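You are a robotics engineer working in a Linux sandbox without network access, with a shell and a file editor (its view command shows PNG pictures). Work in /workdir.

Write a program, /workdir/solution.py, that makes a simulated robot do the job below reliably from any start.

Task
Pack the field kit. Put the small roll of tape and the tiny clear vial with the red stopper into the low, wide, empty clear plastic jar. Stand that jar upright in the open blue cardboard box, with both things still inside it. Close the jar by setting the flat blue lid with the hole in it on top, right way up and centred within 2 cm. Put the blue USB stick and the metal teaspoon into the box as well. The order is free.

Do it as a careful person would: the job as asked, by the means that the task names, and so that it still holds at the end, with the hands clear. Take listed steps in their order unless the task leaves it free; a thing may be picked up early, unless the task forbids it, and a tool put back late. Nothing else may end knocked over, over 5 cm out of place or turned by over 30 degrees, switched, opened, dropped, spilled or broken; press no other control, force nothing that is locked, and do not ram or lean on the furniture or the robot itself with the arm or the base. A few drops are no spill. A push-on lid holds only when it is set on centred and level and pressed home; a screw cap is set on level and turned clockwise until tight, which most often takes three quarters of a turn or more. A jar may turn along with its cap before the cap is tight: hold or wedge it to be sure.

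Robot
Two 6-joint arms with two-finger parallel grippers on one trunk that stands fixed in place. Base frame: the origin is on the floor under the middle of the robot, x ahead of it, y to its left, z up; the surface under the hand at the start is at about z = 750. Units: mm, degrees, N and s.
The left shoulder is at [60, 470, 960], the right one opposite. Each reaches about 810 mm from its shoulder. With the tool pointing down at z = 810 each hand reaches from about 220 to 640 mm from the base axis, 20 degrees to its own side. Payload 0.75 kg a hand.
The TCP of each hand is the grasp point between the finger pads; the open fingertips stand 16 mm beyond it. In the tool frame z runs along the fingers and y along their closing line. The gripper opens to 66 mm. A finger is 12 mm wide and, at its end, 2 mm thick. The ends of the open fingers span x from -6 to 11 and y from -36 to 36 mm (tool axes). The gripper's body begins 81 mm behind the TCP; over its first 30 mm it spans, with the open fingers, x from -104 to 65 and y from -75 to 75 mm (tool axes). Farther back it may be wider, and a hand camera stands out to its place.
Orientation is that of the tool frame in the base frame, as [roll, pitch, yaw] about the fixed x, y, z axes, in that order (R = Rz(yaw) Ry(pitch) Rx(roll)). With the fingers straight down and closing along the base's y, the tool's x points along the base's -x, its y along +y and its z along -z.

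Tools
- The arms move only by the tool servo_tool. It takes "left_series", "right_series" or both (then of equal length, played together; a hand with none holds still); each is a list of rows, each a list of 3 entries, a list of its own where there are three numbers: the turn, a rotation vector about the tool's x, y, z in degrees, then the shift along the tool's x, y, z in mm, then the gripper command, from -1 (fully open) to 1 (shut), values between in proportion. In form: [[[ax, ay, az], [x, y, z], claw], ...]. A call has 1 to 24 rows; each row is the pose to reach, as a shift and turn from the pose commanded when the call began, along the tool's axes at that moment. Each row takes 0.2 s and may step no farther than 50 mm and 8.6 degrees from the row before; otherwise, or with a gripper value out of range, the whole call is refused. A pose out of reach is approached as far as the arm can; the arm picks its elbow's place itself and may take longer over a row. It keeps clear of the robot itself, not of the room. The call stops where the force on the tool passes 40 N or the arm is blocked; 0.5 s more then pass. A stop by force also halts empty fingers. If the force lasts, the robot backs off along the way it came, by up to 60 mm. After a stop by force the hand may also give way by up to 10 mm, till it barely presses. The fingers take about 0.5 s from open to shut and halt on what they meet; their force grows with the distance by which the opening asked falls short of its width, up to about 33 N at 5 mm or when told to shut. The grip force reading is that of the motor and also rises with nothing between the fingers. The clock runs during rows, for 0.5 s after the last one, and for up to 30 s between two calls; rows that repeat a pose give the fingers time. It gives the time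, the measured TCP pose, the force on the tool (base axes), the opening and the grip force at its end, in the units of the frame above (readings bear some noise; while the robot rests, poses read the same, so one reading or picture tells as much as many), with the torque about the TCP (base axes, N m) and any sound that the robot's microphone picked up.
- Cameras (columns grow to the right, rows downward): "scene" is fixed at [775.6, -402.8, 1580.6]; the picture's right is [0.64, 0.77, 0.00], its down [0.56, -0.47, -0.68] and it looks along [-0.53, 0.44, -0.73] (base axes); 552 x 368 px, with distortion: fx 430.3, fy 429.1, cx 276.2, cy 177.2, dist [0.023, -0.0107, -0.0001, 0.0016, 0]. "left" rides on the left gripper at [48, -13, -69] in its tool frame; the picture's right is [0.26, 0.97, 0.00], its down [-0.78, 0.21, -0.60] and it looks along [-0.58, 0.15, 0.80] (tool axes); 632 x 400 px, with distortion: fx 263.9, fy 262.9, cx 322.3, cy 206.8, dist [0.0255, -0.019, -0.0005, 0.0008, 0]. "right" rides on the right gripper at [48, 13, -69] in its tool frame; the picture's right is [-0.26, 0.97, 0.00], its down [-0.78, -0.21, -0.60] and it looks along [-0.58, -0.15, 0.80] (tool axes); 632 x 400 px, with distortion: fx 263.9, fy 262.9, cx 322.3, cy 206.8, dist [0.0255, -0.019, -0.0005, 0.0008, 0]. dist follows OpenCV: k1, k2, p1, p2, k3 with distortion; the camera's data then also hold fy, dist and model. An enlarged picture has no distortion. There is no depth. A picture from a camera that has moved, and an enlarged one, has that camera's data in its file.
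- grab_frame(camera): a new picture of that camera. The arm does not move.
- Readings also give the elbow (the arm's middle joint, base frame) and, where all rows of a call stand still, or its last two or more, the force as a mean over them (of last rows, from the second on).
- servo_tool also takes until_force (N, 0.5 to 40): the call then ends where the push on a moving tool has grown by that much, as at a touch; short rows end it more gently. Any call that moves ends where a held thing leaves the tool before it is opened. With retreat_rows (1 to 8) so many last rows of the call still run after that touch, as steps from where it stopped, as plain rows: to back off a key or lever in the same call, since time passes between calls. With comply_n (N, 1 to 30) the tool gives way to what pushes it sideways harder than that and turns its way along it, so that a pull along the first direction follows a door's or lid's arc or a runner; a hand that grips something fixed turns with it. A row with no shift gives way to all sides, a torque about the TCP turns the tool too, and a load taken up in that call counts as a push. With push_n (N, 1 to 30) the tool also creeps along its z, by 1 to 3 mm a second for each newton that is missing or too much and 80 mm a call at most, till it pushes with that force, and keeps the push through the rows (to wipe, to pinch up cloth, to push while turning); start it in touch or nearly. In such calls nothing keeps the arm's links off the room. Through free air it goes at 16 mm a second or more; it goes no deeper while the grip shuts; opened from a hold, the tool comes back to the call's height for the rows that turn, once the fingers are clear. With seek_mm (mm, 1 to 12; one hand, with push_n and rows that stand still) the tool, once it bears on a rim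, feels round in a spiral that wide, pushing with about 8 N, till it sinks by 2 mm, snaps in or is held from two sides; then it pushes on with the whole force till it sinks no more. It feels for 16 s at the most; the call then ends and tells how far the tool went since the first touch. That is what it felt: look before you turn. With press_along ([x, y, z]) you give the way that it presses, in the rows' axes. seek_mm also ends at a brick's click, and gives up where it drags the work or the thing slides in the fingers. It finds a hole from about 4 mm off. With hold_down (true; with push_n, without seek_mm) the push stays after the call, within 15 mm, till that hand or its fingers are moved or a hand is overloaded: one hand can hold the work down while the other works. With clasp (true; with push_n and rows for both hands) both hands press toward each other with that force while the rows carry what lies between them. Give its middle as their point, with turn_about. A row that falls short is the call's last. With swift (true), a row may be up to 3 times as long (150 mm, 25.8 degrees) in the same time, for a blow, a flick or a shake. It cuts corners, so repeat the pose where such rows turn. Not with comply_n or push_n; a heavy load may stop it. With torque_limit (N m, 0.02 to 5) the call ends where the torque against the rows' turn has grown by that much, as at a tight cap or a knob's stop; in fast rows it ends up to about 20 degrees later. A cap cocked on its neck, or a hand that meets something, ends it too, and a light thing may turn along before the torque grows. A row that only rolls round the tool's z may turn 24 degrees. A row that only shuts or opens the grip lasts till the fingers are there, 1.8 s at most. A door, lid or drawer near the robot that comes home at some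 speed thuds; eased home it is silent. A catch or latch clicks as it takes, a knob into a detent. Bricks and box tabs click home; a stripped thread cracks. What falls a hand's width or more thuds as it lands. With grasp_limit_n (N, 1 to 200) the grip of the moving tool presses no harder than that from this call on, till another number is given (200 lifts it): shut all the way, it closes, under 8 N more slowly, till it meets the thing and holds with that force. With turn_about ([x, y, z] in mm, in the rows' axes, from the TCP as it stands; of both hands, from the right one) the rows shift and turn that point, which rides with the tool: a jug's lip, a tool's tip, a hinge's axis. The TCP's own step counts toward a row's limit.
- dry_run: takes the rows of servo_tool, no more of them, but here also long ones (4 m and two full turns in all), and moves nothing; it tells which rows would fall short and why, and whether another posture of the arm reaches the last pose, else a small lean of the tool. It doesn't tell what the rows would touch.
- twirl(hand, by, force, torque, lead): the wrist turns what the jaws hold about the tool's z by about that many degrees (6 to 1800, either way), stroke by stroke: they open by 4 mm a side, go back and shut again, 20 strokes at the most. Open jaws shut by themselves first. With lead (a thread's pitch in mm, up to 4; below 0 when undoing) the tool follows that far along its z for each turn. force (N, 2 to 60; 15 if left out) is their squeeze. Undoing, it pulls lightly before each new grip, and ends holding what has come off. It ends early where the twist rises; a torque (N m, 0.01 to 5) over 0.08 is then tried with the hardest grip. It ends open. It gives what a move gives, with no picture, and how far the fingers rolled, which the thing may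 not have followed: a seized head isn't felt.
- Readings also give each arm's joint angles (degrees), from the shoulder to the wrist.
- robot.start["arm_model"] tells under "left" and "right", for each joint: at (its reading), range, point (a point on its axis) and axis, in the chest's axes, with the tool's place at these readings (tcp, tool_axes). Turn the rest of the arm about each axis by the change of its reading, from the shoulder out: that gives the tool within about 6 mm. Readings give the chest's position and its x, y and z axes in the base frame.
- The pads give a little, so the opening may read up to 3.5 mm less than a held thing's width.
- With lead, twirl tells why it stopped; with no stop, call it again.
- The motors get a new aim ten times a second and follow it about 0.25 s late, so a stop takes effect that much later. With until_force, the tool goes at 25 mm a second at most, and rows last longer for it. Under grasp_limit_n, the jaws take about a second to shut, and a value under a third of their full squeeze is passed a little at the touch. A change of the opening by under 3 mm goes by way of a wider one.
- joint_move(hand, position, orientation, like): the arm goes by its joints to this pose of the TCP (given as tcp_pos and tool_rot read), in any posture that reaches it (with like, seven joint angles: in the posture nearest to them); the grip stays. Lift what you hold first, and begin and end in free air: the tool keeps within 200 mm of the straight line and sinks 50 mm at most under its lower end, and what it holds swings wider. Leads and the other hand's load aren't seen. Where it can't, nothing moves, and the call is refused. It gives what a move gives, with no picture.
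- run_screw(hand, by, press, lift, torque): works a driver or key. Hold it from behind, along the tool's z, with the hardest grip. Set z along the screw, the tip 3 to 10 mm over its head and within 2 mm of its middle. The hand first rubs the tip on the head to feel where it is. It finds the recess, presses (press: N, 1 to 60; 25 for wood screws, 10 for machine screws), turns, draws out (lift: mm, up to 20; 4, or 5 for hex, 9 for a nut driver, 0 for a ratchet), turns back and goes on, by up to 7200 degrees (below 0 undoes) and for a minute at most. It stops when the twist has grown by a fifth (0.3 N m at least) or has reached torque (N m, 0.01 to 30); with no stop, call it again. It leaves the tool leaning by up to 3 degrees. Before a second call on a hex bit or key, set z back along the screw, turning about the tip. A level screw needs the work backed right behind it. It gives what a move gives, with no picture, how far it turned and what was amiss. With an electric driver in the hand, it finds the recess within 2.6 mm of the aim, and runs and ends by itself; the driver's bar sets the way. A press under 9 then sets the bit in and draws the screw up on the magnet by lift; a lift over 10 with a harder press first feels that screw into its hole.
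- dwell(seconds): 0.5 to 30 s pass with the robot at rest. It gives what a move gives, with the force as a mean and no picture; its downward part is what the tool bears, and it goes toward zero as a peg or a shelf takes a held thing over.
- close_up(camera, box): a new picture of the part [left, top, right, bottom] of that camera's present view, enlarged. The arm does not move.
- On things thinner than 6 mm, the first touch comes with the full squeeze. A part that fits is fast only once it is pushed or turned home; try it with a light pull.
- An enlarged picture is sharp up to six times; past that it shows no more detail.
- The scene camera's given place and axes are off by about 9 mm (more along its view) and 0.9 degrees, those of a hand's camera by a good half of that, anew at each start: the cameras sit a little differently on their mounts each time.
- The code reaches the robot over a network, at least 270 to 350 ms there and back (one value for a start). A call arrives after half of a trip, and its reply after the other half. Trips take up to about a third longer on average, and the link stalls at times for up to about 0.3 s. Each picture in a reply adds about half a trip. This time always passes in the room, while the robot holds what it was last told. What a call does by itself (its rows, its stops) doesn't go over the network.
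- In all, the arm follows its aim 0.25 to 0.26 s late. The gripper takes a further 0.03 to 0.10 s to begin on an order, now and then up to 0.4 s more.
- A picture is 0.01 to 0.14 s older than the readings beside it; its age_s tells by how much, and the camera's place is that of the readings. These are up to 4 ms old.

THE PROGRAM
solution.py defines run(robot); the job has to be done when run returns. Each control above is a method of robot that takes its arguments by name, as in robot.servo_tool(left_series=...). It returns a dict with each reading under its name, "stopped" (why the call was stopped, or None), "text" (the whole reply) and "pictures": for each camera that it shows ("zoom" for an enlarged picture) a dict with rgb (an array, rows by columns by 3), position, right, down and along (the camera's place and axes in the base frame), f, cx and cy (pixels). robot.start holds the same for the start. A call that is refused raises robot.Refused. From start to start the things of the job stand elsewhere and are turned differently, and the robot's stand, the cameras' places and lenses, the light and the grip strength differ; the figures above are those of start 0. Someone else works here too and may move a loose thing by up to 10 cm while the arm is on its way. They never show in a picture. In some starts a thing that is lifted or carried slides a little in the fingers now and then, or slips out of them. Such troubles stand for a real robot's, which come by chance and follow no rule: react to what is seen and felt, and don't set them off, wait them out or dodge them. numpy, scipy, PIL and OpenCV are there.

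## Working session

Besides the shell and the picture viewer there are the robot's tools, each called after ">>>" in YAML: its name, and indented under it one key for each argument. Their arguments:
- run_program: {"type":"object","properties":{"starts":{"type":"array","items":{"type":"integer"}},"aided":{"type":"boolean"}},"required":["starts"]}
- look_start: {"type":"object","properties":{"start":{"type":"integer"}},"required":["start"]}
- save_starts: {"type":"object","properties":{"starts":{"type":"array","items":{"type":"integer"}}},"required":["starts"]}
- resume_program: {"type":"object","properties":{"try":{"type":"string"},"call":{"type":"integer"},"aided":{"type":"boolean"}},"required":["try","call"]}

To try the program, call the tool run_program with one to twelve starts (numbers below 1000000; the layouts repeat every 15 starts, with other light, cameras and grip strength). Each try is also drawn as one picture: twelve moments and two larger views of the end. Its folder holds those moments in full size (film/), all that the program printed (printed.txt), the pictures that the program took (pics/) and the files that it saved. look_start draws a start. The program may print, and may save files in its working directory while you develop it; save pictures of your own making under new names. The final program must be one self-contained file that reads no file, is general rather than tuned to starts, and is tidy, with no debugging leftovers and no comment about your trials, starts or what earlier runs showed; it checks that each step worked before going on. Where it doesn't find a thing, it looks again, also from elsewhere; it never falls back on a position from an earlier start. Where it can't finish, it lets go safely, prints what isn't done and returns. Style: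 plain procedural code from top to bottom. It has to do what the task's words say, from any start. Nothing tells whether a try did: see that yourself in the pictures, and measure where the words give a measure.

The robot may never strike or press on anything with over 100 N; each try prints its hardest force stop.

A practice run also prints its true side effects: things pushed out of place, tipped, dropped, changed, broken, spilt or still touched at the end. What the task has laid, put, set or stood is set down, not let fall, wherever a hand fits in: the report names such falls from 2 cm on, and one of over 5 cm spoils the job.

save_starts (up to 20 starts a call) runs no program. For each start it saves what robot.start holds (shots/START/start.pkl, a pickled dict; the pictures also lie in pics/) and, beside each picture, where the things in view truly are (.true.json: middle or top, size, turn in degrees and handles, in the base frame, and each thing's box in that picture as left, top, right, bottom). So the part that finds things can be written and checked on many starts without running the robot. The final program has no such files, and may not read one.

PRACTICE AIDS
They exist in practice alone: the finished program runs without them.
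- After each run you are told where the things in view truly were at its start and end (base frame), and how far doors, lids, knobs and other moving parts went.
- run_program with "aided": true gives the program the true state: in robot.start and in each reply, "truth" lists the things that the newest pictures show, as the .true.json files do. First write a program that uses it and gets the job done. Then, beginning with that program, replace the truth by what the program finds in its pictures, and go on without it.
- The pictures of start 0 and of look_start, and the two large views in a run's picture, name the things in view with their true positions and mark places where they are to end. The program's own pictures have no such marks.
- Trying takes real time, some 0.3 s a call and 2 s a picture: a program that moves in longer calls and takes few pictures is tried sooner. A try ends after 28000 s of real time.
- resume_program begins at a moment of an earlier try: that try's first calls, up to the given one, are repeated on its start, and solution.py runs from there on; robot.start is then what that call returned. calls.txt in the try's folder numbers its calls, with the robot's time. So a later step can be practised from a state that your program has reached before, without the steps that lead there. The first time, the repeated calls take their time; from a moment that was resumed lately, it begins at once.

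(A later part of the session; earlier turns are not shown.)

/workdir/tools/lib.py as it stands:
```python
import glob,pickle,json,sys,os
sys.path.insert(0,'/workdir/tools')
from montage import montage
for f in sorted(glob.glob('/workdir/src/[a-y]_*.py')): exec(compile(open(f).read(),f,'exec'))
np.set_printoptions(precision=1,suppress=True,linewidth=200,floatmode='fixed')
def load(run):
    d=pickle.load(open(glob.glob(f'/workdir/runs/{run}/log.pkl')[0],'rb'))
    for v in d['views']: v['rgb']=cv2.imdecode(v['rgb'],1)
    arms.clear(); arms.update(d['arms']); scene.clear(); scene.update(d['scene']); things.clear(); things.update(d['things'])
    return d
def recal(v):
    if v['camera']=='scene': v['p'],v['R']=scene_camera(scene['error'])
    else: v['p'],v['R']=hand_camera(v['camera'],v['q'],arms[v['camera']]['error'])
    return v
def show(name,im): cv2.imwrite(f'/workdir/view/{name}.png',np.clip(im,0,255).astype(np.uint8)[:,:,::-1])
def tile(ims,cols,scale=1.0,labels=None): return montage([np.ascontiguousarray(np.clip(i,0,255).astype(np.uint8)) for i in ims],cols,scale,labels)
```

>>> run_program:
  starts: [77,74,76,79,80,81,82,83,84,85,86,87]

```text
start 77: the program ran to its end; ended at 1083 s after 434 calls; force stops 4, the hardest at 40 N; side effects: none; picture: runs/020_start77/film.png
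truly, at the start (base frame, mm): tape roll middle [253.0, 366.0, 759.0], turned 81.0 degrees; collecting jar middle [565.0, 232.0, 778.0], turned -90.0 degrees; small vial middle [485.0, 196.0, 757.0], turned 0.0 degrees; kit box inside top [298.0, -40.0, 752.0], turned 111.0 degrees; jar lid middle [311.0, 156.0, 757.0], turned -130.0 degrees; usb stick middle [423.0, 148.0, 754.0], turned 91.0 degrees; open kit box middle [298.0, -40.0, 776.0], turned 111.0 degrees; teaspoon middle [285.0, -264.0, 757.0], turned -98.0 degrees; foam disc middle [533.0, 36.0, 767.0], turned 83.0 degrees; filter tube middle [548.0, 34.0, 769.0], turned 83.0 degrees; filter pad middle [543.0, 34.0, 764.0], turned 84.0 degrees; quartz sand sachet middle [541.0, 99.0, 759.0]; filter tube middle [599.0, 27.0, 769.0], turned 83.0 degrees; enamel dish middle [600.0, -53.0, 756.0], turned -90.0 degrees; porcelain sand sachet middle [525.0, 310.0, 758.0]; vial stopper middle [485.0, 221.0, 758.0], turned 0.0 degrees
truly, at the end (base frame, mm): tape roll middle [267.0, 9.0, 765.0], turned 58.0 degrees; collecting jar middle [262.0, 1.0, 777.0], turned -133.0 degrees; small vial middle [265.0, 11.0, 778.0], turned -161.0 degrees; kit box inside top [298.0, -40.0, 752.0], turned 111.0 degrees; jar lid middle [263.0, 1.0, 804.0], turned 178.0 degrees; usb stick middle [343.0, -88.0, 756.0], turned -21.0 degrees; open kit box middle [298.0, -40.0, 776.0], turned 111.0 degrees; teaspoon middle [304.0, -63.0, 759.0], turned -106.0 degrees; porcelain sand sachet middle [525.0, 310.0, 758.0]; sponge middle [505.0, -620.0, 766.0]; small bag middle [600.0, 433.0, 753.0], turned -94.0 degrees
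truly, parts that move: salt jar clasp turns from 0 (shut) to 155 (open) degrees: 155 at the start, 155 to 155 on the way, 155 at the end
p:spoon p:stick p:jar !! 138 stopped in row 4 (left hand): the force 
!! 141 stopped in row 10 (left hand): the force
!! 144 stopped in row 5 (left hand): the force 
!! 147 stopped in row 5 (left hand): the force 
p:jar s:jar p:tape p:vial p:lid !! 293 stopped in row 8 (left hand): the held t
p:left p:lid s:lid s:lid p:left s:box p:lid The kit is packed.

start 74: the program ran to its end; ended at 792 s after 316 calls; force stops 0; side effects: none; picture: runs/020_start74/film.png
truly, at the start (base frame, mm): tape roll middle [276.0, 250.0, 759.0], turned -7.0 degrees; collecting jar middle [565.0, 182.0, 778.0], turned -90.0 degrees; small vial middle [485.0, 146.0, 757.0], turned 0.0 degrees; kit box inside top [330.0, -70.0, 752.0], turned 0.0 degrees; jar lid middle [254.0, 134.0, 757.0], turned -120.0 degrees; usb stick middle [349.0, 182.0, 754.0], turned 114.0 degrees; open kit box middle [330.0, -70.0, 776.0], turned 0.0 degrees; teaspoon middle [260.0, -322.0, 757.0], turned 42.0 degrees; foam disc middle [533.0, -14.0, 767.0], turned 83.0 degrees; filter tube middle [548.0, -16.0, 769.0], turned 83.0 degrees; porcelain sand sachet middle [525.0, 261.0, 758.0]; filter pad middle [543.0, -15.0, 764.0], turned 84.0 degrees; vial stopper middle [485.0, 171.0, 758.0], turned 0.0 degrees; quartz sand sachet middle [541.0, 49.0, 759.0]; filter tube middle [599.0, -22.0, 769.0], turned 83.0 degrees; enamel dish middle [601.0, -103.0, 756.0], turned -90.0 degrees
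truly, at the end (base frame, mm): tape roll middle [271.0, -59.0, 765.0], turned -34.0 degrees; collecting jar middle [279.0, -56.0, 777.0], turned -136.0 degrees; small vial middle [275.0, -56.0, 778.0], turned -41.0 degrees; kit box inside top [330.0, -70.0, 752.0], turned 0.0 degrees; jar lid middle [279.0, -56.0, 804.0], turned -122.0 degrees; usb stick middle [325.0, -52.0, 756.0], turned 97.0 degrees; open kit box middle [330.0, -70.0, 776.0], turned 0.0 degrees; teaspoon middle [353.0, -81.0, 759.0], turned 23.0 degrees; sponge middle [505.0, -670.0, 766.0]; porcelain sand sachet middle [525.0, 261.0, 758.0]
truly, parts that move: lamp head turns from 0 (shut) to 45 (open) degrees: -0 at the start, -0 to -0 on the way, -0 at the end; salt jar clasp turns from 0 (shut) to 155 (open) degrees: 155 at the start, 155 to 155 on the way, 155 at the end
p:spoon p:spoon p:spoon s:spoon p:stick p:jar p:tape p:vial p:lid The kit is packed.

start 76: the program ran to its end; ended at 755 s after 299 calls; force stops 0; side effects: none; picture: runs/020_start76/film.png
truly, at the start (base frame, mm): tape roll middle [308.0, 304.0, 759.0], turned 21.0 degrees; collecting jar middle [615.0, 232.0, 778.0], turned -90.0 degrees; small vial middle [535.0, 196.0, 757.0], turned 0.0 degrees; kit box inside top [349.0, 42.0, 752.0], turned -177.0 degrees; jar lid middle [357.0, 197.0, 757.0], turned -67.0 degrees; usb stick middle [470.0, 233.0, 754.0], turned -18.0 degrees; open kit box middle [349.0, 42.0, 776.0], turned -177.0 degrees; teaspoon middle [395.0, -204.0, 757.0], turned -138.0 degrees; foam disc middle [583.0, 36.0, 767.0], turned 83.0 degrees; filter tube middle [598.0, 34.0, 769.0], turned 83.0 degrees; filter pad middle [593.0, 35.0, 764.0], turned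 84.0 degrees; quartz sand sachet middle [591.0, 99.0, 759.0]; porcelain sand sachet middle [575.0, 311.0, 758.0]; vial stopper middle [535.0, 221.0, 758.0], turned 0.0 degrees; filter tube middle [649.0, 28.0, 769.0], turned 83.0 degrees; enamel dish middle [651.0, -53.0, 756.0], turned -90.0 degrees
truly, at the end (base frame, mm): tape roll middle [292.0, 49.0, 765.0], turned -16.0 degrees; collecting jar middle [300.0, 52.0, 777.0], turned 156.0 degrees; small vial middle [290.0, 52.0, 778.0], turned -114.0 degrees; jar lid middle [301.0, 52.0, 804.0], turned -79.0 degrees; usb stick middle [409.0, 35.0, 756.0], turned 28.0 degrees; open kit box middle [349.0, 42.0, 776.0], turned -177.0 degrees; teaspoon middle [368.0, 43.0, 759.0], turned 39.0 degrees; sponge middle [555.0, -620.0, 766.0]
truly, parts that move: salt jar clasp turns from 0 (shut) to 155 (open) degrees: 155 at the start, 155 to 155 on the way, 155 at the end; salt jar lid turns from 0 (shut) to 203 (open) degrees: 203.2 at the start, 203.2 to 203.2 on the way, 203.2 at the end
p:spoon p:stick p:jar p:tape p:vial p:lid The kit is packed.

start 79: the program ran to its end; ended at 946 s after 384 calls; force stops 0; side effects: none; picture: runs/020_start79/film.png
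truly, at the start (base frame, mm): tape roll middle [281.0, 307.0, 759.0], turned -116.0 degrees; collecting jar middle [565.0, 182.0, 778.0], turned -90.0 degrees; small vial middle [485.0, 146.0, 757.0], turned 0.0 degrees; kit box inside top [330.0, -70.0, 752.0], turned 0.0 degrees; jar lid middle [297.0, 131.0, 757.0], turned 49.0 degrees; usb stick middle [304.0, 43.0, 754.0], turned -159.0 degrees; open kit box middle [330.0, -70.0, 776.0], turned 0.0 degrees; teaspoon middle [368.0, -191.0, 757.0], turned 175.0 degrees; foam disc middle [533.0, -14.0, 767.0], turned 83.0 degrees; filter tube middle [548.0, -16.0, 769.0], turned 83.0 degrees; filter pad middle [543.0, -16.0, 764.0], turned 84.0 degrees; quartz sand sachet middle [541.0, 49.0, 759.0]; filter tube middle [599.0, -23.0, 769.0], turned 83.0 degrees; vial stopper middle [485.0, 171.0, 758.0], turned 0.0 degrees; enamel dish middle [600.0, -103.0, 756.0], turned -90.0 degrees; funnel middle [587.0, 98.0, 772.0], turned -90.0 degrees
truly, at the end (base frame, mm): tape roll middle [274.0, -62.0, 765.0], turned -158.0 degrees; collecting jar middle [283.0, -58.0, 777.0], turned -139.0 degrees; small vial middle [276.0, -60.0, 778.0], turned -113.0 degrees; kit box inside top [330.0, -70.0, 752.0], turned 0.0 degrees; jar lid middle [283.0, -59.0, 804.0], turned 35.0 degrees; usb stick middle [379.0, -90.0, 756.0], turned -156.0 degrees; open kit box middle [330.0, -70.0, 776.0], turned 0.0 degrees; teaspoon middle [347.0, -73.0, 759.0], turned 36.0 degrees; sponge middle [505.0, -670.0, 766.0]; porcelain sand sachet middle [525.0, 260.0, 758.0]; small bag middle [600.0, 383.0, 753.0], turned -94.0 degrees; vial stopper middle [299.0, -70.0, 778.0], turned -113.0 degrees
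truly, parts that move: lamp head turns from 0 (shut) to 45 (open) degrees: -0 at the start, -0 to -0 on the way, -0 at the end; salt jar clasp turns from 0 (shut) to 155 (open) degrees: 155 at the start, 155 to 155 on the way, 155 at the end
s:tape p:spoon p:stick p:jar p:tape p:tape p:tape s:tape p:vial p:lid The kit is packed.

start 80: the program ran to its end; ended at 1070 s after 376 calls; force stops 0; side effects: none; picture: runs/020_start80/film.png
truly, at the start (base frame, mm): tape roll middle [303.0, 262.0, 759.0], turned 63.0 degrees; collecting jar middle [565.0, 132.0, 778.0], turned -90.0 degrees; small vial middle [485.0, 96.0, 757.0], turned 0.0 degrees; kit box inside top [325.0, -168.0, 752.0], turned -91.0 degrees; jar lid middle [262.0, 43.0, 757.0], turned -126.0 degrees; usb stick middle [403.0, 123.0, 754.0], turned -29.0 degrees; open kit box middle [325.0, -168.0, 776.0], turned -91.0 degrees; teaspoon middle [285.0, -360.0, 757.0], turned -95.0 degrees; foam disc middle [533.0, -64.0, 767.0], turned 83.0 degrees; filter tube middle [548.0, -66.0, 769.0], turned 83.0 degrees; filter pad middle [543.0, -66.0, 764.0], turned 84.0 degrees; quartz sand sachet middle [541.0, -1.0, 759.0]; filter tube middle [599.0, -73.0, 769.0], turned 83.0 degrees; enamel dish middle [600.0, -153.0, 756.0], turned -90.0 degrees; vial stopper middle [485.0, 121.0, 758.0], turned 0.0 degrees; funnel middle [587.0, 48.0, 772.0], turned -90.0 degrees
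truly, at the end (base frame, mm): tape roll middle [315.0, -121.0, 765.0], turned 105.0 degrees; collecting jar middle [320.0, -113.0, 777.0], turned -125.0 degrees; small vial middle [319.0, -113.0, 778.0], turned -7.0 degrees; kit box inside top [326.0, -168.0, 752.0], turned -92.0 degrees; jar lid middle [318.0, -113.0, 807.0], turned -136.0 degrees; usb stick middle [367.0, -109.0, 756.0], turned -72.0 degrees; open kit box middle [326.0, -168.0, 776.0], turned -92.0 degrees; teaspoon middle [320.0, -194.0, 759.0], turned -127.0 degrees; sponge middle [505.0, -720.0, 766.0]; porcelain sand sachet middle [525.0, 210.0, 758.0]; vial stopper middle [322.0, -87.0, 778.0], turned -7.0 degrees
truly, parts that move: lamp head turns from 0 (shut) to 45 (open) degrees: -0 at the start, -0 to -0 on the way, -0 at the end; salt jar clasp turns from 0 (shut) to 155 (open) degrees: 155 at the start, 155 to 155 on the way, 155 at the end
s:spoon p:spoon !! 87 stopped in row 9 (right hand): the held 
p:right p:spoon s:spoon s:spoon p:stick p:jar p:tape p:vial p:lid The kit is packed.

start 81: the program ran to its end; ended at 2115 s after 608 calls; force stops 1, the hardest at 40 N; side effects: none; picture: runs/020_start81/film.png
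truly, at the start (base frame, mm): tape roll middle [234.0, 261.0, 759.0], turned -41.0 degrees; collecting jar middle [565.0, 132.0, 778.0], turned -90.0 degrees; small vial middle [485.0, 96.0, 757.0], turned 0.0 degrees; kit box inside top [277.0, -144.0, 752.0], turned -2.0 degrees; jar lid middle [264.0, 108.0, 757.0], turned -141.0 degrees; usb stick middle [424.0, -42.0, 754.0], turned 79.0 degrees; open kit box middle [277.0, -144.0, 776.0], turned -2.0 degrees; teaspoon middle [207.0, -314.0, 757.0], turned -66.0 degrees; sponge middle [505.0, -720.0, 766.0]
truly, at the end (base frame, mm): tape roll middle [227.0, -123.0, 765.0], turned 8.0 degrees; collecting jar middle [224.0, -130.0, 777.0], turned -133.0 degrees; small vial middle [225.0, -125.0, 778.0], turned -162.0 degrees; kit box inside top [277.0, -144.0, 752.0], turned -2.0 degrees; jar lid middle [224.0, -131.0, 804.0], turned -151.0 degrees; usb stick middle [280.0, -126.0, 756.0], turned 70.0 degrees; open kit box middle [277.0, -144.0, 776.0], turned -2.0 degrees; teaspoon middle [297.0, -158.0, 759.0], turned 22.0 degrees; vial stopper middle [233.0, -150.0, 778.0], turned -162.0 degrees; sponge middle [505.0, -720.0, 766.0]; porcelain sand sachet middle [525.0, 211.0, 758.0]
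truly, parts that move: lamp head turns from 0 (shut) to 45 (open) degrees: -0 at the start, -0 to -0 on the way, -0 at the end; salt jar clasp turns from 0 (shut) to 155 (open) degrees: 155 at the start, 155 to 155 on the way, 155 at the end; soda jar lid turns from 0 (shut) to 188 (open) degrees: 188.4 at the start, 188.4 to 188.4 on the way, 188.4 at the end; salt jar lid turns from 0 (shut) to 203 (open) degrees: 203.2 at the start, 203.2 to 203.2 on the way, 203.2 at the end; soda jar clasp turns from 0 (shut) to 155 (open) degrees: 155 at the start, 155 to 155 on the way, 155 at the end; lamp button slides from 0 (shut) to 3 (open) mm: -0 at the start, -0 to -0 on the way, -0 at the end; module button slides from 0 (shut) to 2 (open) mm: -0 at the start, -0 to -0 on the way, -0 at the end
s:spoon p:spoon p:stick p:jar p:tape p:left s:box p:tape p:vial !! 549 stopped in row 4 (left hand): the force 
p:lid The kit is packed.

start 82: the program ran to its end; ended at 798 s after 318 calls; force stops 0; side effects: none; picture: runs/020_start82/film.png
truly, at the start (base frame, mm): tape roll middle [277.0, 331.0, 759.0], turned -70.0 degrees; collecting jar middle [565.0, 182.0, 778.0], turned -90.0 degrees; small vial middle [485.0, 146.0, 757.0], turned 0.0 degrees; kit box inside top [341.0, -72.0, 752.0], turned -163.0 degrees; jar lid middle [333.0, 92.0, 757.0], turned -17.0 degrees; usb stick middle [393.0, 181.0, 754.0], turned 21.0 degrees; open kit box middle [341.0, -72.0, 776.0], turned -163.0 degrees; teaspoon middle [319.0, -220.0, 757.0], turned -155.0 degrees; porcelain sand sachet middle [525.0, 261.0, 758.0]; vial stopper middle [485.0, 171.0, 758.0], turned 0.0 degrees; small bag middle [600.0, 383.0, 753.0], turned -94.0 degrees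; foam disc middle [533.0, -14.0, 767.0], turned 83.0 degrees; filter tube middle [548.0, -16.0, 769.0], turned 83.0 degrees; filter pad middle [543.0, -15.0, 764.0], turned 84.0 degrees; granite sachet middle [637.0, 269.0, 760.0]; quartz sand sachet middle [541.0, 49.0, 759.0]
truly, at the end (base frame, mm): tape roll middle [287.0, -82.0, 765.0], turned -35.0 degrees; collecting jar middle [288.0, -74.0, 777.0], turned -114.0 degrees; small vial middle [287.0, -84.0, 778.0], turned -18.0 degrees; kit box inside top [341.0, -72.0, 752.0], turned -163.0 degrees; jar lid middle [287.0, -74.0, 804.0], turned -25.0 degrees; usb stick middle [339.0, -52.0, 756.0], turned 89.0 degrees; open kit box middle [341.0, -72.0, 776.0], turned -163.0 degrees; teaspoon middle [362.0, -78.0, 759.0], turned 41.0 degrees; sponge middle [505.0, -670.0, 766.0]; porcelain sand sachet middle [525.0, 261.0, 758.0]; small bag middle [600.0, 383.0, 753.0], turned -94.0 degrees
truly, parts that move: salt jar clasp turns from 0 (shut) to 155 (open) degrees: 155 at the start, 155 to 155 on the way, 155 at the end
p:spoon p:stick p:stick p:stick s:stick p:jar p:tape p:vial p:lid The kit is packed.

start 83: the program ran to its end; ended at 831 s after 334 calls; force stops 0; side effects: none; picture: runs/020_start83/film.png
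truly, at the start (base frame, mm): tape roll middle [420.0, 253.0, 759.0], turned 133.0 degrees; collecting jar middle [615.0, 132.0, 778.0], turned -90.0 degrees; small vial middle [535.0, 96.0, 757.0], turned 0.0 degrees; kit box inside top [401.0, -88.0, 752.0], turned 2.0 degrees; jar lid middle [266.0, 40.0, 757.0], turned -22.0 degrees; usb stick middle [466.0, 68.0, 754.0], turned 92.0 degrees; open kit box middle [401.0, -88.0, 776.0], turned 2.0 degrees; teaspoon middle [427.0, -276.0, 757.0], turned 126.0 degrees; vial stopper middle [535.0, 121.0, 758.0], turned 0.0 degrees; porcelain sand sachet middle [575.0, 210.0, 758.0]; quartz sand sachet middle [591.0, -1.0, 759.0]; funnel middle [637.0, 48.0, 772.0], turned -90.0 degrees; foam disc middle [583.0, -64.0, 767.0], turned 83.0 degrees; filter tube middle [598.0, -66.0, 769.0], turned 83.0 degrees; filter pad middle [593.0, -66.0, 764.0], turned 84.0 degrees; cutting mat middle [659.0, 85.0, 751.0], turned -90.0 degrees
truly, at the end (base frame, mm): tape roll middle [358.0, -73.0, 765.0], turned -46.0 degrees; collecting jar middle [348.0, -75.0, 777.0], turned 179.0 degrees; small vial middle [354.0, -76.0, 778.0], turned 66.0 degrees; kit box inside top [401.0, -88.0, 752.0], turned 2.0 degrees; jar lid middle [348.0, -75.0, 804.0], turned -32.0 degrees; usb stick middle [461.0, -109.0, 756.0], turned -35.0 degrees; open kit box middle [401.0, -88.0, 776.0], turned 2.0 degrees; teaspoon middle [420.0, -87.0, 759.0], turned 37.0 degrees
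truly, parts that move: salt jar clasp turns from 0 (shut) to 155 (open) degrees: 155 at the start, 155 to 155 on the way, 155 at the end
p:spoon p:stick p:stick p:stick s:stick p:jar p:tape p:vial p:lid The kit is packed.

start 84: the program ran to its end; ended at 686 s after 274 calls; force stops 0; side effects: none; picture: runs/020_start84/film.png
truly, at the start (base frame, mm): tape roll middle [263.0, 331.0, 759.0], turned 179.0 degrees; collecting jar middle [565.0, 182.0, 778.0], turned -90.0 degrees; small vial middle [485.0, 146.0, 757.0], turned 0.0 degrees; kit box inside top [315.0, -61.0, 752.0], turned -8.0 degrees; jar lid middle [367.0, 106.0, 757.0], turned 129.0 degrees; usb stick middle [368.0, 206.0, 754.0], turned 103.0 degrees; open kit box middle [315.0, -61.0, 776.0], turned -8.0 degrees; teaspoon middle [252.0, -300.0, 757.0], turned -26.0 degrees; porcelain sand sachet middle [525.0, 260.0, 758.0]; vial stopper middle [485.0, 171.0, 758.0], turned 0.0 degrees; small bag middle [600.0, 383.0, 753.0], turned -94.0 degrees; foam disc middle [533.0, -14.0, 767.0], turned 83.0 degrees; granite sachet middle [637.0, 269.0, 760.0]; filter tube middle [548.0, -16.0, 769.0], turned 83.0 degrees; filter pad middle [543.0, -16.0, 764.0], turned 84.0 degrees; quartz sand sachet middle [541.0, 49.0, 759.0]
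truly, at the end (base frame, mm): tape roll middle [260.0, -41.0, 765.0], turned 146.0 degrees; collecting jar middle [270.0, -44.0, 777.0], turned -138.0 degrees; small vial middle [266.0, -41.0, 778.0], turned -66.0 degrees; kit box inside top [315.0, -61.0, 752.0], turned -8.0 degrees; jar lid middle [269.0, -44.0, 804.0], turned 113.0 degrees; usb stick middle [320.0, -44.0, 756.0], turned -115.0 degrees; open kit box middle [315.0, -61.0, 776.0], turned -8.0 degrees; teaspoon middle [334.0, -74.0, 759.0], turned 16.0 degrees; sponge middle [505.0, -670.0, 766.0]; porcelain sand sachet middle [525.0, 260.0, 758.0]; small bag middle [600.0, 383.0, 753.0], turned -94.0 degrees
truly, parts that move: salt jar clasp turns from 0 (shut) to 155 (open) degrees: 155 at the start, 155 to 155 on the way, 155 at the end
p:spoon p:stick p:jar p:tape p:vial p:lid The kit is packed.

start 85: the program ran to its end; ended at 1001 s after 358 calls; force stops 0; side effects: none; picture: runs/020_start85/film.png
truly, at the start (base frame, mm): tape roll middle [392.0, 132.0, 759.0], turned 152.0 degrees; collecting jar middle [565.0, 182.0, 778.0], turned -90.0 degrees; small vial middle [485.0, 146.0, 757.0], turned 0.0 degrees; kit box inside top [325.0, -74.0, 752.0], turned 11.0 degrees; jar lid middle [228.0, 75.0, 757.0], turned -111.0 degrees; usb stick middle [376.0, 54.0, 754.0], turned -180.0 degrees; open kit box middle [325.0, -74.0, 776.0], turned 11.0 degrees; teaspoon middle [308.0, -220.0, 757.0], turned -25.0 degrees; foam disc middle [533.0, -14.0, 767.0], turned 83.0 degrees; filter tube middle [548.0, -16.0, 769.0], turned 83.0 degrees; filter pad middle [543.0, -15.0, 764.0], turned 84.0 degrees; quartz sand sachet middle [541.0, 49.0, 759.0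]; filter tube middle [599.0, -22.0, 769.0], turned 83.0 degrees; enamel dish middle [601.0, -103.0, 756.0], turned -90.0 degrees; vial stopper middle [485.0, 171.0, 758.0], turned 0.0 degrees; filter tube middle [613.0, 36.0, 769.0], turned -39.0 degrees
truly, at the end (base frame, mm): tape roll middle [271.0, -78.0, 765.0], turned -155.0 degrees; collecting jar middle [270.0, -68.0, 777.0], turned -131.0 degrees; small vial middle [270.0, -75.0, 778.0], turned -18.0 degrees; kit box inside top [325.0, -74.0, 752.0], turned 11.0 degrees; jar lid middle [270.0, -68.0, 804.0], turned -117.0 degrees; usb stick middle [326.0, -52.0, 756.0], turned -49.0 degrees; open kit box middle [325.0, -74.0, 776.0], turned 11.0 degrees; teaspoon middle [345.0, -83.0, 759.0], turned 35.0 degrees; sponge middle [505.0, -670.0, 766.0]; porcelain sand sachet middle [525.0, 261.0, 758.0]; small bag middle [600.0, 383.0, 753.0], turned -94.0 degrees
truly, parts that move: lamp head turns from 0 (shut) to 45 (open) degrees: -0 at the start, -0 to -0 on the way, -0 at the end; salt jar clasp turns from 0 (shut) to 155 (open) degrees: 155 at the start, 155 to 155 on the way, 155 at the end
s:spoon p:spoon !! 88 stopped in row 10 (right hand): the held
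p:right p:spoon s:spoon s:spoon p:stick p:jar p:tape p:vial p:lid The kit is packed.

start 86: the program ran to its end; ended at 771 s after 305 calls; force stops 0; side effects: none; picture: runs/020_start86/film.png
truly, at the start (base frame, mm): tape roll middle [456.0, 413.0, 759.0], turned 103.0 degrees; collecting jar middle [615.0, 232.0, 778.0], turned -90.0 degrees; small vial middle [535.0, 196.0, 757.0], turned 0.0 degrees; kit box inside top [372.0, 11.0, 752.0], turned 0.0 degrees; jar lid middle [372.0, 141.0, 757.0], turned -178.0 degrees; usb stick middle [480.0, 234.0, 754.0], turned -44.0 degrees; open kit box middle [372.0, 11.0, 776.0], turned 0.0 degrees; teaspoon middle [397.0, -175.0, 757.0], turned -85.0 degrees; vial stopper middle [535.0, 221.0, 758.0], turned 0.0 degrees; foam disc middle [583.0, 36.0, 767.0], turned 83.0 degrees; porcelain sand sachet middle [575.0, 310.0, 758.0]; filter tube middle [598.0, 34.0, 769.0], turned 83.0 degrees; filter pad middle [593.0, 34.0, 764.0], turned 84.0 degrees; quartz sand sachet middle [591.0, 99.0, 759.0]; filter tube middle [649.0, 27.0, 769.0], turned 83.0 degrees; enamel dish middle [650.0, -53.0, 756.0], turned -90.0 degrees
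truly, at the end (base frame, mm): tape roll middle [318.0, 19.0, 765.0], turned 59.0 degrees; collecting jar middle [316.0, 15.0, 777.0], turned 52.0 degrees; small vial middle [318.0, 20.0, 778.0], turned 174.0 degrees; kit box inside top [372.0, 11.0, 752.0], turned 0.0 degrees; jar lid middle [318.0, 15.0, 807.0], turned 164.0 degrees; usb stick middle [433.0, -15.0, 756.0], turned -36.0 degrees; open kit box middle [372.0, 11.0, 776.0], turned 0.0 degrees; teaspoon middle [390.0, 12.0, 759.0], turned 37.0 degrees; sponge middle [555.0, -620.0, 766.0]; porcelain sand sachet middle [575.0, 310.0, 758.0]
truly, parts that move: salt jar clasp turns from 0 (shut) to 155 (open) degrees: 155 at the start, 155 to 155 on the way, 155 at the end
p:spoon p:stick p:jar p:tape p:vial p:lid The kit is packed.

start 87: the program ran to its end; ended at 916 s after 365 calls; force stops 0; side effects: none; picture: runs/020_start87/film.png
truly, at the start (base frame, mm): tape roll middle [240.0, 244.0, 759.0], turned 152.0 degrees; collecting jar middle [565.0, 182.0, 778.0], turned -90.0 degrees; small vial middle [485.0, 146.0, 757.0], turned 0.0 degrees; kit box inside top [323.0, -129.0, 752.0], turned 171.0 degrees; jar lid middle [295.0, 142.0, 757.0], turned 158.0 degrees; usb stick middle [399.0, 128.0, 754.0], turned 141.0 degrees; open kit box middle [323.0, -129.0, 776.0], turned 171.0 degrees; teaspoon middle [408.0, -259.0, 757.0], turned 11.0 degrees; foam disc middle [533.0, -14.0, 767.0], turned 83.0 degrees; filter tube middle [548.0, -16.0, 769.0], turned 83.0 degrees; filter pad middle [543.0, -15.0, 764.0], turned 84.0 degrees; vial stopper middle [485.0, 171.0, 758.0], turned 0.0 degrees; porcelain sand sachet middle [525.0, 261.0, 758.0]; quartz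 sand sachet middle [541.0, 49.0, 759.0]; filter tube middle [599.0, -22.0, 769.0], turned 83.0 degrees; enamel dish middle [601.0, -103.0, 756.0], turned -90.0 degrees
truly, at the end (base frame, mm): tape roll middle [268.0, -112.0, 765.0], turned 178.0 degrees; collecting jar middle [277.0, -107.0, 777.0], turned -120.0 degrees; small vial middle [275.0, -108.0, 778.0], turned -5.0 degrees; kit box inside top [323.0, -129.0, 752.0], turned 171.0 degrees; jar lid middle [277.0, -107.0, 804.0], turned 42.0 degrees; usb stick middle [324.0, -107.0, 756.0], turned 86.0 degrees; open kit box middle [323.0, -129.0, 776.0], turned 171.0 degrees; teaspoon middle [341.0, -135.0, 759.0], turned 27.0 degrees; sponge middle [505.0, -670.0, 766.0]; porcelain sand sachet middle [525.0, 261.0, 758.0]; vial stopper middle [277.0, -83.0, 778.0], turned -5.0 degrees
truly, parts that move: salt jar clasp turns from 0 (shut) to 155 (open) degrees: 155 at the start, 155 to 155 on the way, 155 at the end
p:spoon p:stick p:jar p:tape p:left s:box p:tape p:vial p:lid The kit is packed.
```

```bash
cd /workdir && sed -n '/> pack jar/,/> pack tape/p' runs/020_start77/trace.txt | cut -c1-170 | head -50; echo; sed -n '/> pack lid/,$p' runs/020_start77/trace.txt | cut -c1-150 | head -70
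```

```text
> pack jar call 137
 plan jar = cost 13 left lean -5 tip 0 y190 
 !! stopped 138 servo_tool stopped in row 4 (left hand): the force on the tool passed its limit at 40 N (the readings are from after the stop); the commanded pose is now 
 sighted jar = None  v40
 !! stopped 141 servo_tool stopped in row 10 (left hand): the force on the tool passed its limit at 40 N (the readings are from after the stop); the commanded pose is now
 sighted jar = None  v41
 !! stopped 144 servo_tool stopped in row 5 (left hand): the force on the tool passed its limit at 40 N (the readings are from after the stop); the commanded pose is now 
 sighted jar = None  v42
 !! stopped 147 servo_tool stopped in row 5 (left hand): the force on the tool passed its limit at 40 N (the readings are from after the stop); the commanded pose is now 
 sighted jar = None  v43
 forget jar = None 
 pick_up jar left = False w65.6
> pack jar call 151
 > search jar call 151
  sighted_anywhere jar = 0.51 [569.0 228.0 753.0] y0 
  sighted jar = 0.85 [568.0 227.8 753.0] y0 d[-1.0 -0.2  0.0] v51
 search jar = True 
 plan jar = cost 13 left lean 0 tip 0 y340 
 sighted jar = 0.81 [568.2 227.5 753.0] y0 d[ 0.2 -0.2  0.0] v52
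 lower left = True w21.9 miss[0.8 0.2 0.7]
 sighted jar = 0.88 [568.5 228.2 753.0] y0 d[0.2 0.8 0.0] v53
 lower left = True w21.9 miss[ 0.1  0.9 -0.7]
 pick_up jar left = True w3.2
 best_end left = [269.6   4.5 752.0] y302 
 sighted jar = None  v55
 lower left = True w2.5 miss[ 2.2 -1.3  5.7]
 let_go left = None w66.0
 take_home left = True 
 sighted jar = 0.80 [268.8   1.5 752.0] y0 d[-3.2 -1.3 -5.7] v57
> pack tape call 197

> pack lid call 274
 plan lid = cost 0 left lean 0 tip 0 y300 
 sighted lid = 0.98 [314.2 155.0 750.0] y0 d[0.2 0.5 0.0] v72
 lower left = True w54.4 miss[-0.2  0.7 -1.4]
 sighted lid = 0.96 [314.2 155.2 750.0] y0 d[0.0 0.2 0.0] v73
 lower left = True w54.4 miss[ 0.3 -0.2  0.8]
 pick_up lid left = True w31.4
 best_end left = [262.6   0.8 801.0] y288 
 !! stopped 293 servo_tool stopped in row 8 (left hand): the held thing left the tool; the commanded pose is now the measured one
 sighted jar = None  v75
 take_home left = False 
 > put_aside left call 294
  best_end left = [410.0  30.0 750.0] y270 
  let_go left = None w65.5
  forget lid = None 
> pack lid call 298
 > search_askew lid call 298
  sighted_anywhere lid = None 
 > search lid call 315
  sighted_anywhere lid = None 
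  sighted_anywhere lid = None 
  sighted_anywhere lid = None 
  sighted_anywhere lid = 0.93 [253.9  95.2 750.0] y0 
 search lid = True 
 plan lid = cost 0 left lean 0 tip 0 y290 
 sighted lid = 0.97 [253.7  95.2 750.0] y0 d[-0.2  0.0  0.0] v108
 lower left = True w53.5 miss[-1.1  1.2 -0.4]
 sighted lid = 0.97 [253.9  95.2 750.0] y0 d[0.2 0.0 0.0] v109
 lower left = True w53.5 miss[-0.8  0.4 -1.0]
 pick_up lid left = True w31.1
 best_end left = [262.6   0.8 801.0] y288 
 sighted jar = None  v111
 sighted jar = None  v112
 take_home left = False 
 > put_aside left call 372
  best_end left = [410.0  30.0 750.0] y300 
  lower left = True w31.0 miss[ 1.3 -0.7  4.2]
  let_go left = None w65.7
 > search box call 384
  sighted_anywhere box = 0.91 [299.1 -40.6 750.0] y110 
 search box = True 
 sighted spoon = 0.74 [303.2 -61.9 752.0] y254 d[-1.2  1.0  0.0] v121
 sighted stick = 0.87 [342.6 -89.6 752.0] y338 d[-0.8  0.0  0.0] v123
 sighted jar = 0.74 [264.1   0.5 752.0] y0 d[ 1.5 -0.2  0.0] v125
> pack lid call 402
 plan lid = cost 0 left lean 0 tip 0 y200 
 sighted lid = 0.97 [410.9  28.4 750.0] y0 d[-0.5 -0.7 -4.2] v126
 lower left = True w53.7 miss[-0.7  0.7 -4.9]
 sighted lid = 0.98 [411.4  29.1 750.0] y0 d[0.5 0.8 0.0] v127
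 lower left = True w54.1 miss[-1.0  0.5 -1.3]
 pick_up lid left = True w31.0
 best_end left = [264.1   0.5 801.0] y180 
 sighted jar = 0.68 [263.1   0.5 752.0] y0 d[-1.0  0.0  0.0] v129
 sighted lid = 0.77 [264.9   1.6 824.4] y0 d[0.5 1.0 0.0] v130
 lower left = True w31.0 miss[ 0.3  0.1 -1.2]
 let_go left = None w66.0
 take_home left = True 
 sighted lid = 0.98 [263.4   0.8 797.0] y0 d[ 0.0  0.2 -2.8] v132
```

```bash
cd /workdir && sed -n '1,/> pack stick/p' runs/020_start81/trace.txt | grep -v "sighted_anywhere spoon = None" | cut -c1-120 | head -70; sed -n '/> pack vial/,/> pack lid/p' runs/020_start81/trace.txt | cut -c1-200
```

```text
calibrate left = True 
calibrate right = True 
sighted_anywhere box = 0.95 [ 278.9 -145.4  750.0] y178 
sighted_anywhere jar = 0.82 [569.5 131.8 753.0] y0 
sighted_anywhere tape = 1.02 [238.5 260.8 750.0] y0 
sighted_anywhere lid = 0.93 [268.0 107.8 750.0] y0 
sighted_anywhere vial = 0.99 [488.0  99.0 753.0] y90 
sighted_anywhere stick = 0.81 [427.8 -42.8 750.0] y79 
sighted_anywhere spoon = 0.54 [ 507.0 -437.2  750.0] y225 
> search spoon call 59
 sighted_anywhere spoon = 0.54 [ 507.0 -437.2  750.0] y225 
 sighted spoon = None  v32
 sighted spoon = None  v33
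 sighted_anywhere spoon = 0.55 [ 210.0 -313.5  750.0] y294 
 sighted spoon = None  v40
 sighted spoon = 0.56 [ 211.5 -315.0  750.0] y292 d[ 1.5 -1.5  0.0] v41
 sighted_anywhere spoon = 0.54 [ 626.5 -314.5  750.0] y225 
 sighted spoon = None  v48
 sighted spoon = None  v49
 sighted_anywhere spoon = 0.55 [ 274.0 -204.0  752.0] y185 
 sighted spoon = None  v61
 sighted spoon = None  v62
 sighted_anywhere spoon = 0.56 [ 436.0 -495.2  750.0] y145 
 sighted spoon = None  v66
 sighted spoon = None  v67
 sighted_anywhere spoon = 0.59 [308.4 -82.9 750.0] y170 
 sighted spoon = None  v71
 sighted spoon = None  v72
 sighted_anywhere spoon = 0.58 [310.2 237.0 750.0] y21 
 sighted spoon = None  v75
 sighted spoon = None  v76
 sighted_anywhere spoon = 0.53 [ 620.0 -177.5  750.0] y-3 
 sighted spoon = None  v86
 sighted spoon = None  v87
 sighted_anywhere spoon = 0.55 [ 209.5 -314.5  750.0] y295 
 sighted spoon = None  v90
 sighted spoon = 0.56 [ 211.5 -315.5  750.0] y292 d[ 2.0 -1.0  0.0] v91
 sighted_anywhere spoon = 0.58 [ 493.8 -237.8  750.0] y338 
 sighted spoon = None  v94
 sighted spoon = None  v95
 sighted_anywhere spoon = 0.57 [482.5 405.5 750.0] y338 
 sighted spoon = None  v99
 sighted spoon = None  v100
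 sighted_anywhere spoon = 0.54 [545.0 435.5 750.0] y337 
 sighted spoon = None  v102
 sighted spoon = None  v103
 sighted_anywhere spoon = 0.56 [ 573.5 -267.2  750.0] y212 
 sighted spoon = None  v113
 sighted spoon = None  v114
 sighted_anywhere spoon = 0.38 [ 210.2 -313.8  750.0] y295 
 sighted spoon = None  v116
 sighted spoon = 0.55 [ 211.2 -314.8  750.0] y292 d[ 1.0 -1.0  0.0] v117
 sighted_anywhere spoon = 0.60 [ 426.0 -435.8  750.0] y22 
 sighted spoon = None  v119
 sighted spoon = None  v120
search spoon = True 
> pack spoon call 291
 plan spoon = cost 33 right lean 20 tip 12 y292 
 sighted spoon = 0.75 [ 209.0 -312.0  750.0] y295 d[-2.5  3.0  0.0] v122
 lower right = True w25.8 miss[1.3 0.2 0.7]
 sighted spoon = 0.54 [ 209.0 -312.5  750.0] y294 d[ 0.0 -0.5  0.0] v123
 lower right = True w24.9 miss[1.6 0.3 1.5]
 pick_up spoon right = True w5.2
 best_end right = [ 298.5 -158.0  752.0] y382 
 sighted spoon = None  v125
 lower right = True w5.3 miss[-0.4  0.5  1.0]
 let_go right = None w66.0
 take_home right = True 
 sighted spoon = 1.04 [ 299.1 -159.7  752.0] y22 d[ 1.0 -2.2 -1.0] v127
> pack stick call 328
> pack vial call 506
 plan vial = cost 32 left lean 10 tip 0 y90 
 sighted vial = 1.03 [488.5 100.2 753.0] y89 d[0.5 1.2 0.0] v168
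 lower left = True w28.2 miss[ 0.4 -0.0  0.6]
 sighted vial = 1.04 [488.0 102.2 753.0] y89 d[-0.5  2.0  0.0] v169
 lower left = True w28.2 miss[-0.1  0.1  2.0]
 pick_up vial left = True w7.4
 best_end left = [ 229.8 -134.0  778.0] y288 
 sighted jar = 0.70 [ 227.3 -135.5  752.0] y0 d[-0.5  0.5  0.0] v171
 sighted vial = 0.72 [ 230.0 -130.7  821.3] y290 d[-0.2  1.8  0.0] v172
 !! stopped 549 servo_tool stopped in row 4 (left hand): the force on the tool passed its limit at 40 N (the readings are from after the stop); the commanded pose is now the measured one
 lower left = True w7.4 miss[ 0.3 -0.1 -2.3]
 let_go left = None w66.1
 take_home left = True 
 sighted jar = 0.76 [ 225.8 -131.5  752.0] y0 d[-1.5  4.0  0.0] v174
 sighted vial = 0.94 [ 229.3 -132.5  774.0] y287 d[-0.2  1.2 -1.7] v174
> pack lid call 558
```

```bash
cd /workdir/tools && cat calls.py v.py; python3 calls.py 020_start77 left 134 150; python3 v.py 020_start77 40,41,42,43,75,111,112,129 0.6
```

```text
import pickle,re,sys
d=pickle.load(open(f'/workdir/runs/{sys.argv[1]}/log.pkl','rb')); h=sys.argv[2]
for i in range(int(sys.argv[3])-1,int(sys.argv[4])):
    t=d['log'][i][2]
    print(i+1,d['log'][i][0],' '.join(re.findall(h+r'_(?:tcp_pos|tool_rot|force|grip_width|joint angles): ([^\n]*)',t)), [l[:110] for l in t.split('\n') if 'heard' in l or 'stopped' in l or 'short' in l])
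print(d['arms'][h]['lag'].round(2), d['arms'][h]['error'].round(1))
from lib import *
d=load(sys.argv[1]); ns=[int(x) for x in sys.argv[2].split(',')]
show('a',tile([d['views'][n]['rgb'] for n in ns],min(3,len(ns)) if len(ns)!=4 else 2,float(sys.argv[3]) if len(sys.argv)>3 else 0.85,['%d %s call %d'%(n,d['views'][n]['camera'],d['views'][n]['call']) for n in ns]))
134 servo_tool [334.2, -71.6, 858.6] [179.9, -10.9, -18.9] [3.0, -6.6, -3.8] 65.6 [65.7, 55.6, 0.0, 39.3, -8.1, 77.5, -132.0] []
135 servo_tool [341.5, -78.7, 869.5] [179.3, -11.1, -19.1] [6.4, -17.1, 2.2] 65.6 [65.3, 58.9, 0.0, 30.8, -7.7, 82.1, -133.5] []
136 close_up  []
137 grab_frame  []
138 servo_tool [350.8, -70.7, 866.9] [179.6, -10.5, -18.4] [-12.5, 26.9, -2.6] 65.6 [64.1, 58.7, 0.0, 31.6, -7.3, 82.1, -133.9] ['stopped in row 4 (left hand): the force on the tool passed its limit at 40 N (the readings are from after the ']
139 grab_frame  []
140 joint_move [350.6, -72.1, 869.7] [179.3, -10.5, -18.3] [8.4, -18.7, 3.1] 65.6 [64.1, 58.7, 0.0, 31.1, -7.1, 82.4, -133.9] []
141 servo_tool [369.2, -53.4, 864.6] [177.6, -8.5, -0.4] [-4.2, 7.3, -1.1] 65.6 [61.5, 58.1, 0.0, 33.1, -6.4, 82.6, -118.7] ['stopped in row 10 (left hand): the force on the tool passed its limit at 40 N (the readings are from after the']
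142 grab_frame  []
143 joint_move [368.2, -54.3, 864.4] [177.5, -8.4, -0.7] [3.7, -6.7, 0.1] 65.6 [61.5, 58.1, 0.0, 33.1, -6.2, 82.6, -118.9] []
144 servo_tool [392.3, -31.7, 861.3] [178.2, -7.1, 5.0] [0.3, -0.3, 1.9] 65.6 [58.3, 57.6, 0.0, 34.5, -5.6, 83.1, -116.4] ['stopped in row 5 (left hand): the force on the tool passed its limit at 40 N (the readings are from after the ']
145 grab_frame  []
146 joint_move [392.3, -32.1, 860.4] [178.1, -7.1, 5.0] [12.2, -19.5, 1.8] 65.6 [58.3, 57.6, 0.0, 34.6, -5.6, 82.9, -116.4] []
147 servo_tool [399.1, -23.6, 856.3] [178.0, -6.5, 9.8] [-4.6, 7.2, -0.2] 65.6 [57.3, 57.0, 0.0, 36.5, -5.3, 82.1, -112.6] ['stopped in row 5 (left hand): the force on the tool passed its limit at 40 N (the readings are from after the ']
148 grab_frame  []
149 joint_move [399.0, -23.8, 858.4] [178.1, -6.6, 9.7] [-10.0, 15.3, -2.5] 65.6 [57.3, 57.0, 0.0, 36.1, -5.4, 82.5, -112.6] []
150 servo_tool [399.3, -24.1, 864.6] [178.0, -6.5, 9.7] [12.9, -20.1, 2.3] 65.6 [57.3, 57.0, 0.0, 35.0, -5.3, 83.6, -112.8] []
[[-0.11  0.25 -0.2  -0.12 -0.29 -0.22]
 [ 0.21  2.79  0.69  0.13  0.34  0.1 ]] [-1.5  0.   0.3  2.8 -2.3  0.7 -0.3 -1.   0.6  0.1 -0.1  1.8  1.  -3.4
 -0.1  0.2 -0.1]
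```

```bash
cd /workdir/tools && python3 calls.py 020_start81 left 544 552; cat > t48.py <<'EOF'
import pickle,re,glob,numpy as np
for r in sorted(glob.glob('../runs/0[12][890]_*')):
    if r[8:11] not in('018','019','020'): continue
    d=pickle.load(open(r+'/log.pkl','rb')); out=[]
    for v in d['views']:
        if v['camera']!='scene' and v['q'][2]<40: out.append('%s/%s:%.0f'%(v['stack'][1][:9],v['stack'][2][:7],v['q'][2]))
    lo=min(float(m.split(',')[3]) for t in d['log'] if t[2] for m in re.findall(r'_joint angles: \[([^\]]*)',t[2]))
    print(r[8:],'min %.0f'%lo,' '.join(out))
EOF
python3 t48.py
```

```text
544 servo_tool [231.4, -124.5, 818.7] [-177.6, 7.4, 109.9] [2.3, -7.8, -1.8] 7.4 [73.3, 62.8, 0.0, 32.5, 2.1, 77.3, 2.6] []
545 servo_tool [232.1, -127.4, 825.1] [-177.4, 8.1, 109.8] [-1.7, 8.4, -0.6] 7.4 [73.2, 62.8, 0.0, 31.4, 2.2, 77.7, 2.5] []
546 servo_tool [231.5, -124.8, 822.4] [-177.5, 7.4, 109.8] [-7.7, 23.2, -3.8] 7.4 [73.2, 62.7, 0.0, 31.9, 2.2, 77.9, 2.5] []
547 servo_tool [232.2, -124.3, 795.9] [-177.6, 7.2, 110.2] [-3.6, 17.1, -4.2] 7.4 [73.2, 64.3, 0.0, 33.8, 2.0, 74.6, 2.8] []
548 servo_tool [232.0, -125.1, 796.6] [-177.5, 7.4, 110.2] [6.3, -19.3, -2.5] 7.4 [73.2, 64.3, 0.0, 33.7, 2.1, 74.5, 2.8] []
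549 servo_tool [231.9, -125.2, 798.7] [-177.5, 7.8, 110.3] [6.7, -20.6, 0.6] 7.4 [73.2, 63.7, 0.0, 34.6, 2.1, 73.8, 2.8] ['stopped in row 4 (left hand): the force on the tool passed its limit at 40 N (the readings are from after the ']
550 servo_tool [232.8, -126.3, 789.6] [-177.3, 8.0, 110.3] [2.2, -6.7, -0.9] 7.4 [73.1, 64.5, 0.0, 34.7, 2.3, 72.7, 2.6] []
551 servo_tool [232.4, -124.8, 791.4] [-177.4, 7.5, 110.3] [-7.3, 24.9, -0.3] 13.5 [73.1, 64.5, 0.0, 34.3, 2.3, 73.6, 2.7] []
552 servo_tool [230.4, -125.1, 865.6] [-177.5, 7.4, 109.3] [-7.7, 28.0, -2.3] 13.5 [73.3, 62.6, 0.0, 23.9, 2.2, 86.1, 2.4] []
[[-0.1   0.69 -0.6  -0.1  -0.39 -0.07]
 [ 0.18  3.12  1.27  0.08  0.5   0.17]] [-1.2 -0.7 -0.1  3.2 -1.2  0.1  0.  -1.4 -0.7  0.2  0.8  2.  -2.5 -3.4
  0.8 -0.2  0.1]
018_start55 min 29 look_arou/check_p:29 check_jar/take_ho:39 check_gri/take_ho:39 look_arou/check_p:37
018_start56 min 38 look_arou/reach_f:39 check_jar/take_ho:38
018_start57 min 36 check_gri/take_ho:40 check_jar/take_ho:37 check_gri/take_ho:37 look_arou/check_p:40
018_start58 min 38 look_arou/check_p:38
018_start59 min 43 
018_start60 min 39 look_arou/reach_f:39
018_start61 min 30 look_arou/check_p:37 look_arou/reach_f:40
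018_start62 min 36 look_arou/check_p:38 look_arou/reach_f:38
018_start63 min 32 look_arou/reach_f:39 check_jar/take_ho:32
018_start64 min 36 look_arou/check_p:38 check_gri/take_ho:38 look_arou/check_p:36
018_start65 min 33 check_gri/take_ho:37 check_gri/take_ho:35 check_jar/take_ho:38 check_gri/take_ho:39
018_start66 min 32 look_arou/reach_f:35 check_gri/take_ho:35 check_jar/take_ho:34 check_gri/take_ho:34
019_start67 min 32 check_jar/take_ho:39 check_gri/take_ho:39 look_arou/check_p:32 look_arou/check_p:37
019_start68 min 33 check_jar/take_ho:36 check_gri/take_ho:36
019_start69 min 40 
019_start70 min 30 look_arou/check_p:30
019_start71 min 33 look_arou/reach_f:39 check_jar/take_ho:38
019_start72 min 32 check_gri/take_ho:40 check_jar/take_ho:38 check_gri/take_ho:38 check_jar/take_ho:40 check_gri/take_ho:40 look_arou/check_p:34
019_start73 min 40 
019_start74 min 36 views_of/search:36
019_start75 min 35 check_gri/take_ho:35 check_jar/take_ho:40 check_gri/take_ho:40
019_start76 min 34 check_gri/take_ho:39 look_arou/check_p:34
019_start77 min 29 views_of/search:36 look_arou/reach_f:37 views_of/look_ar:39 views_of/search:36 views_of/search:36 views_of/search:36 views_of/search:37 views_of/search:33 views_of/search:36 check_gri/take_ho:31
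019_start78 min 37 look_arou/reach_f:37
020_start74 min 43 
020_start76 min 35 check_gri/take_ho:39 look_arou/check_p:36
020_start77 min 30 look_arou/check_p:31 look_arou/reach_f:32 views_of/cleares:34 views_of/cleares:35 views_of/cleares:37 check_jar/take_ho:29
020_start79 min 38 views_of/cleares:37 views_of/cleares:38
020_start80 min 29 check_gri/take_ho:34 check_gri/take_ho:32 check_jar/take_ho:35 check_gri/take_ho:35
020_start81 min 24 look_arou/reach_f:31 reach_for/pick_up:40 check_jar/take_ho:32 check_gri/take_ho:32
020_start82 min 35 check_jar/take_ho:38 check_gri/take_ho:38 look_arou/check_p:35 look_arou/check_p:40
020_start83 min 31 look_arou/reach_f:39 check_jar/take_ho:34 check_gri/take_ho:34
020_start84 min 40 
020_start85 min 33 look_arou/reach_f:37 look_arou/check_p:32
020_start86 min 38 look_arou/reach_f:38
020_start87 min 26 check_gri/take_ho:36 check_gri/take_ho:39 check_jar/take_ho:39 check_gri/take_ho:39
```

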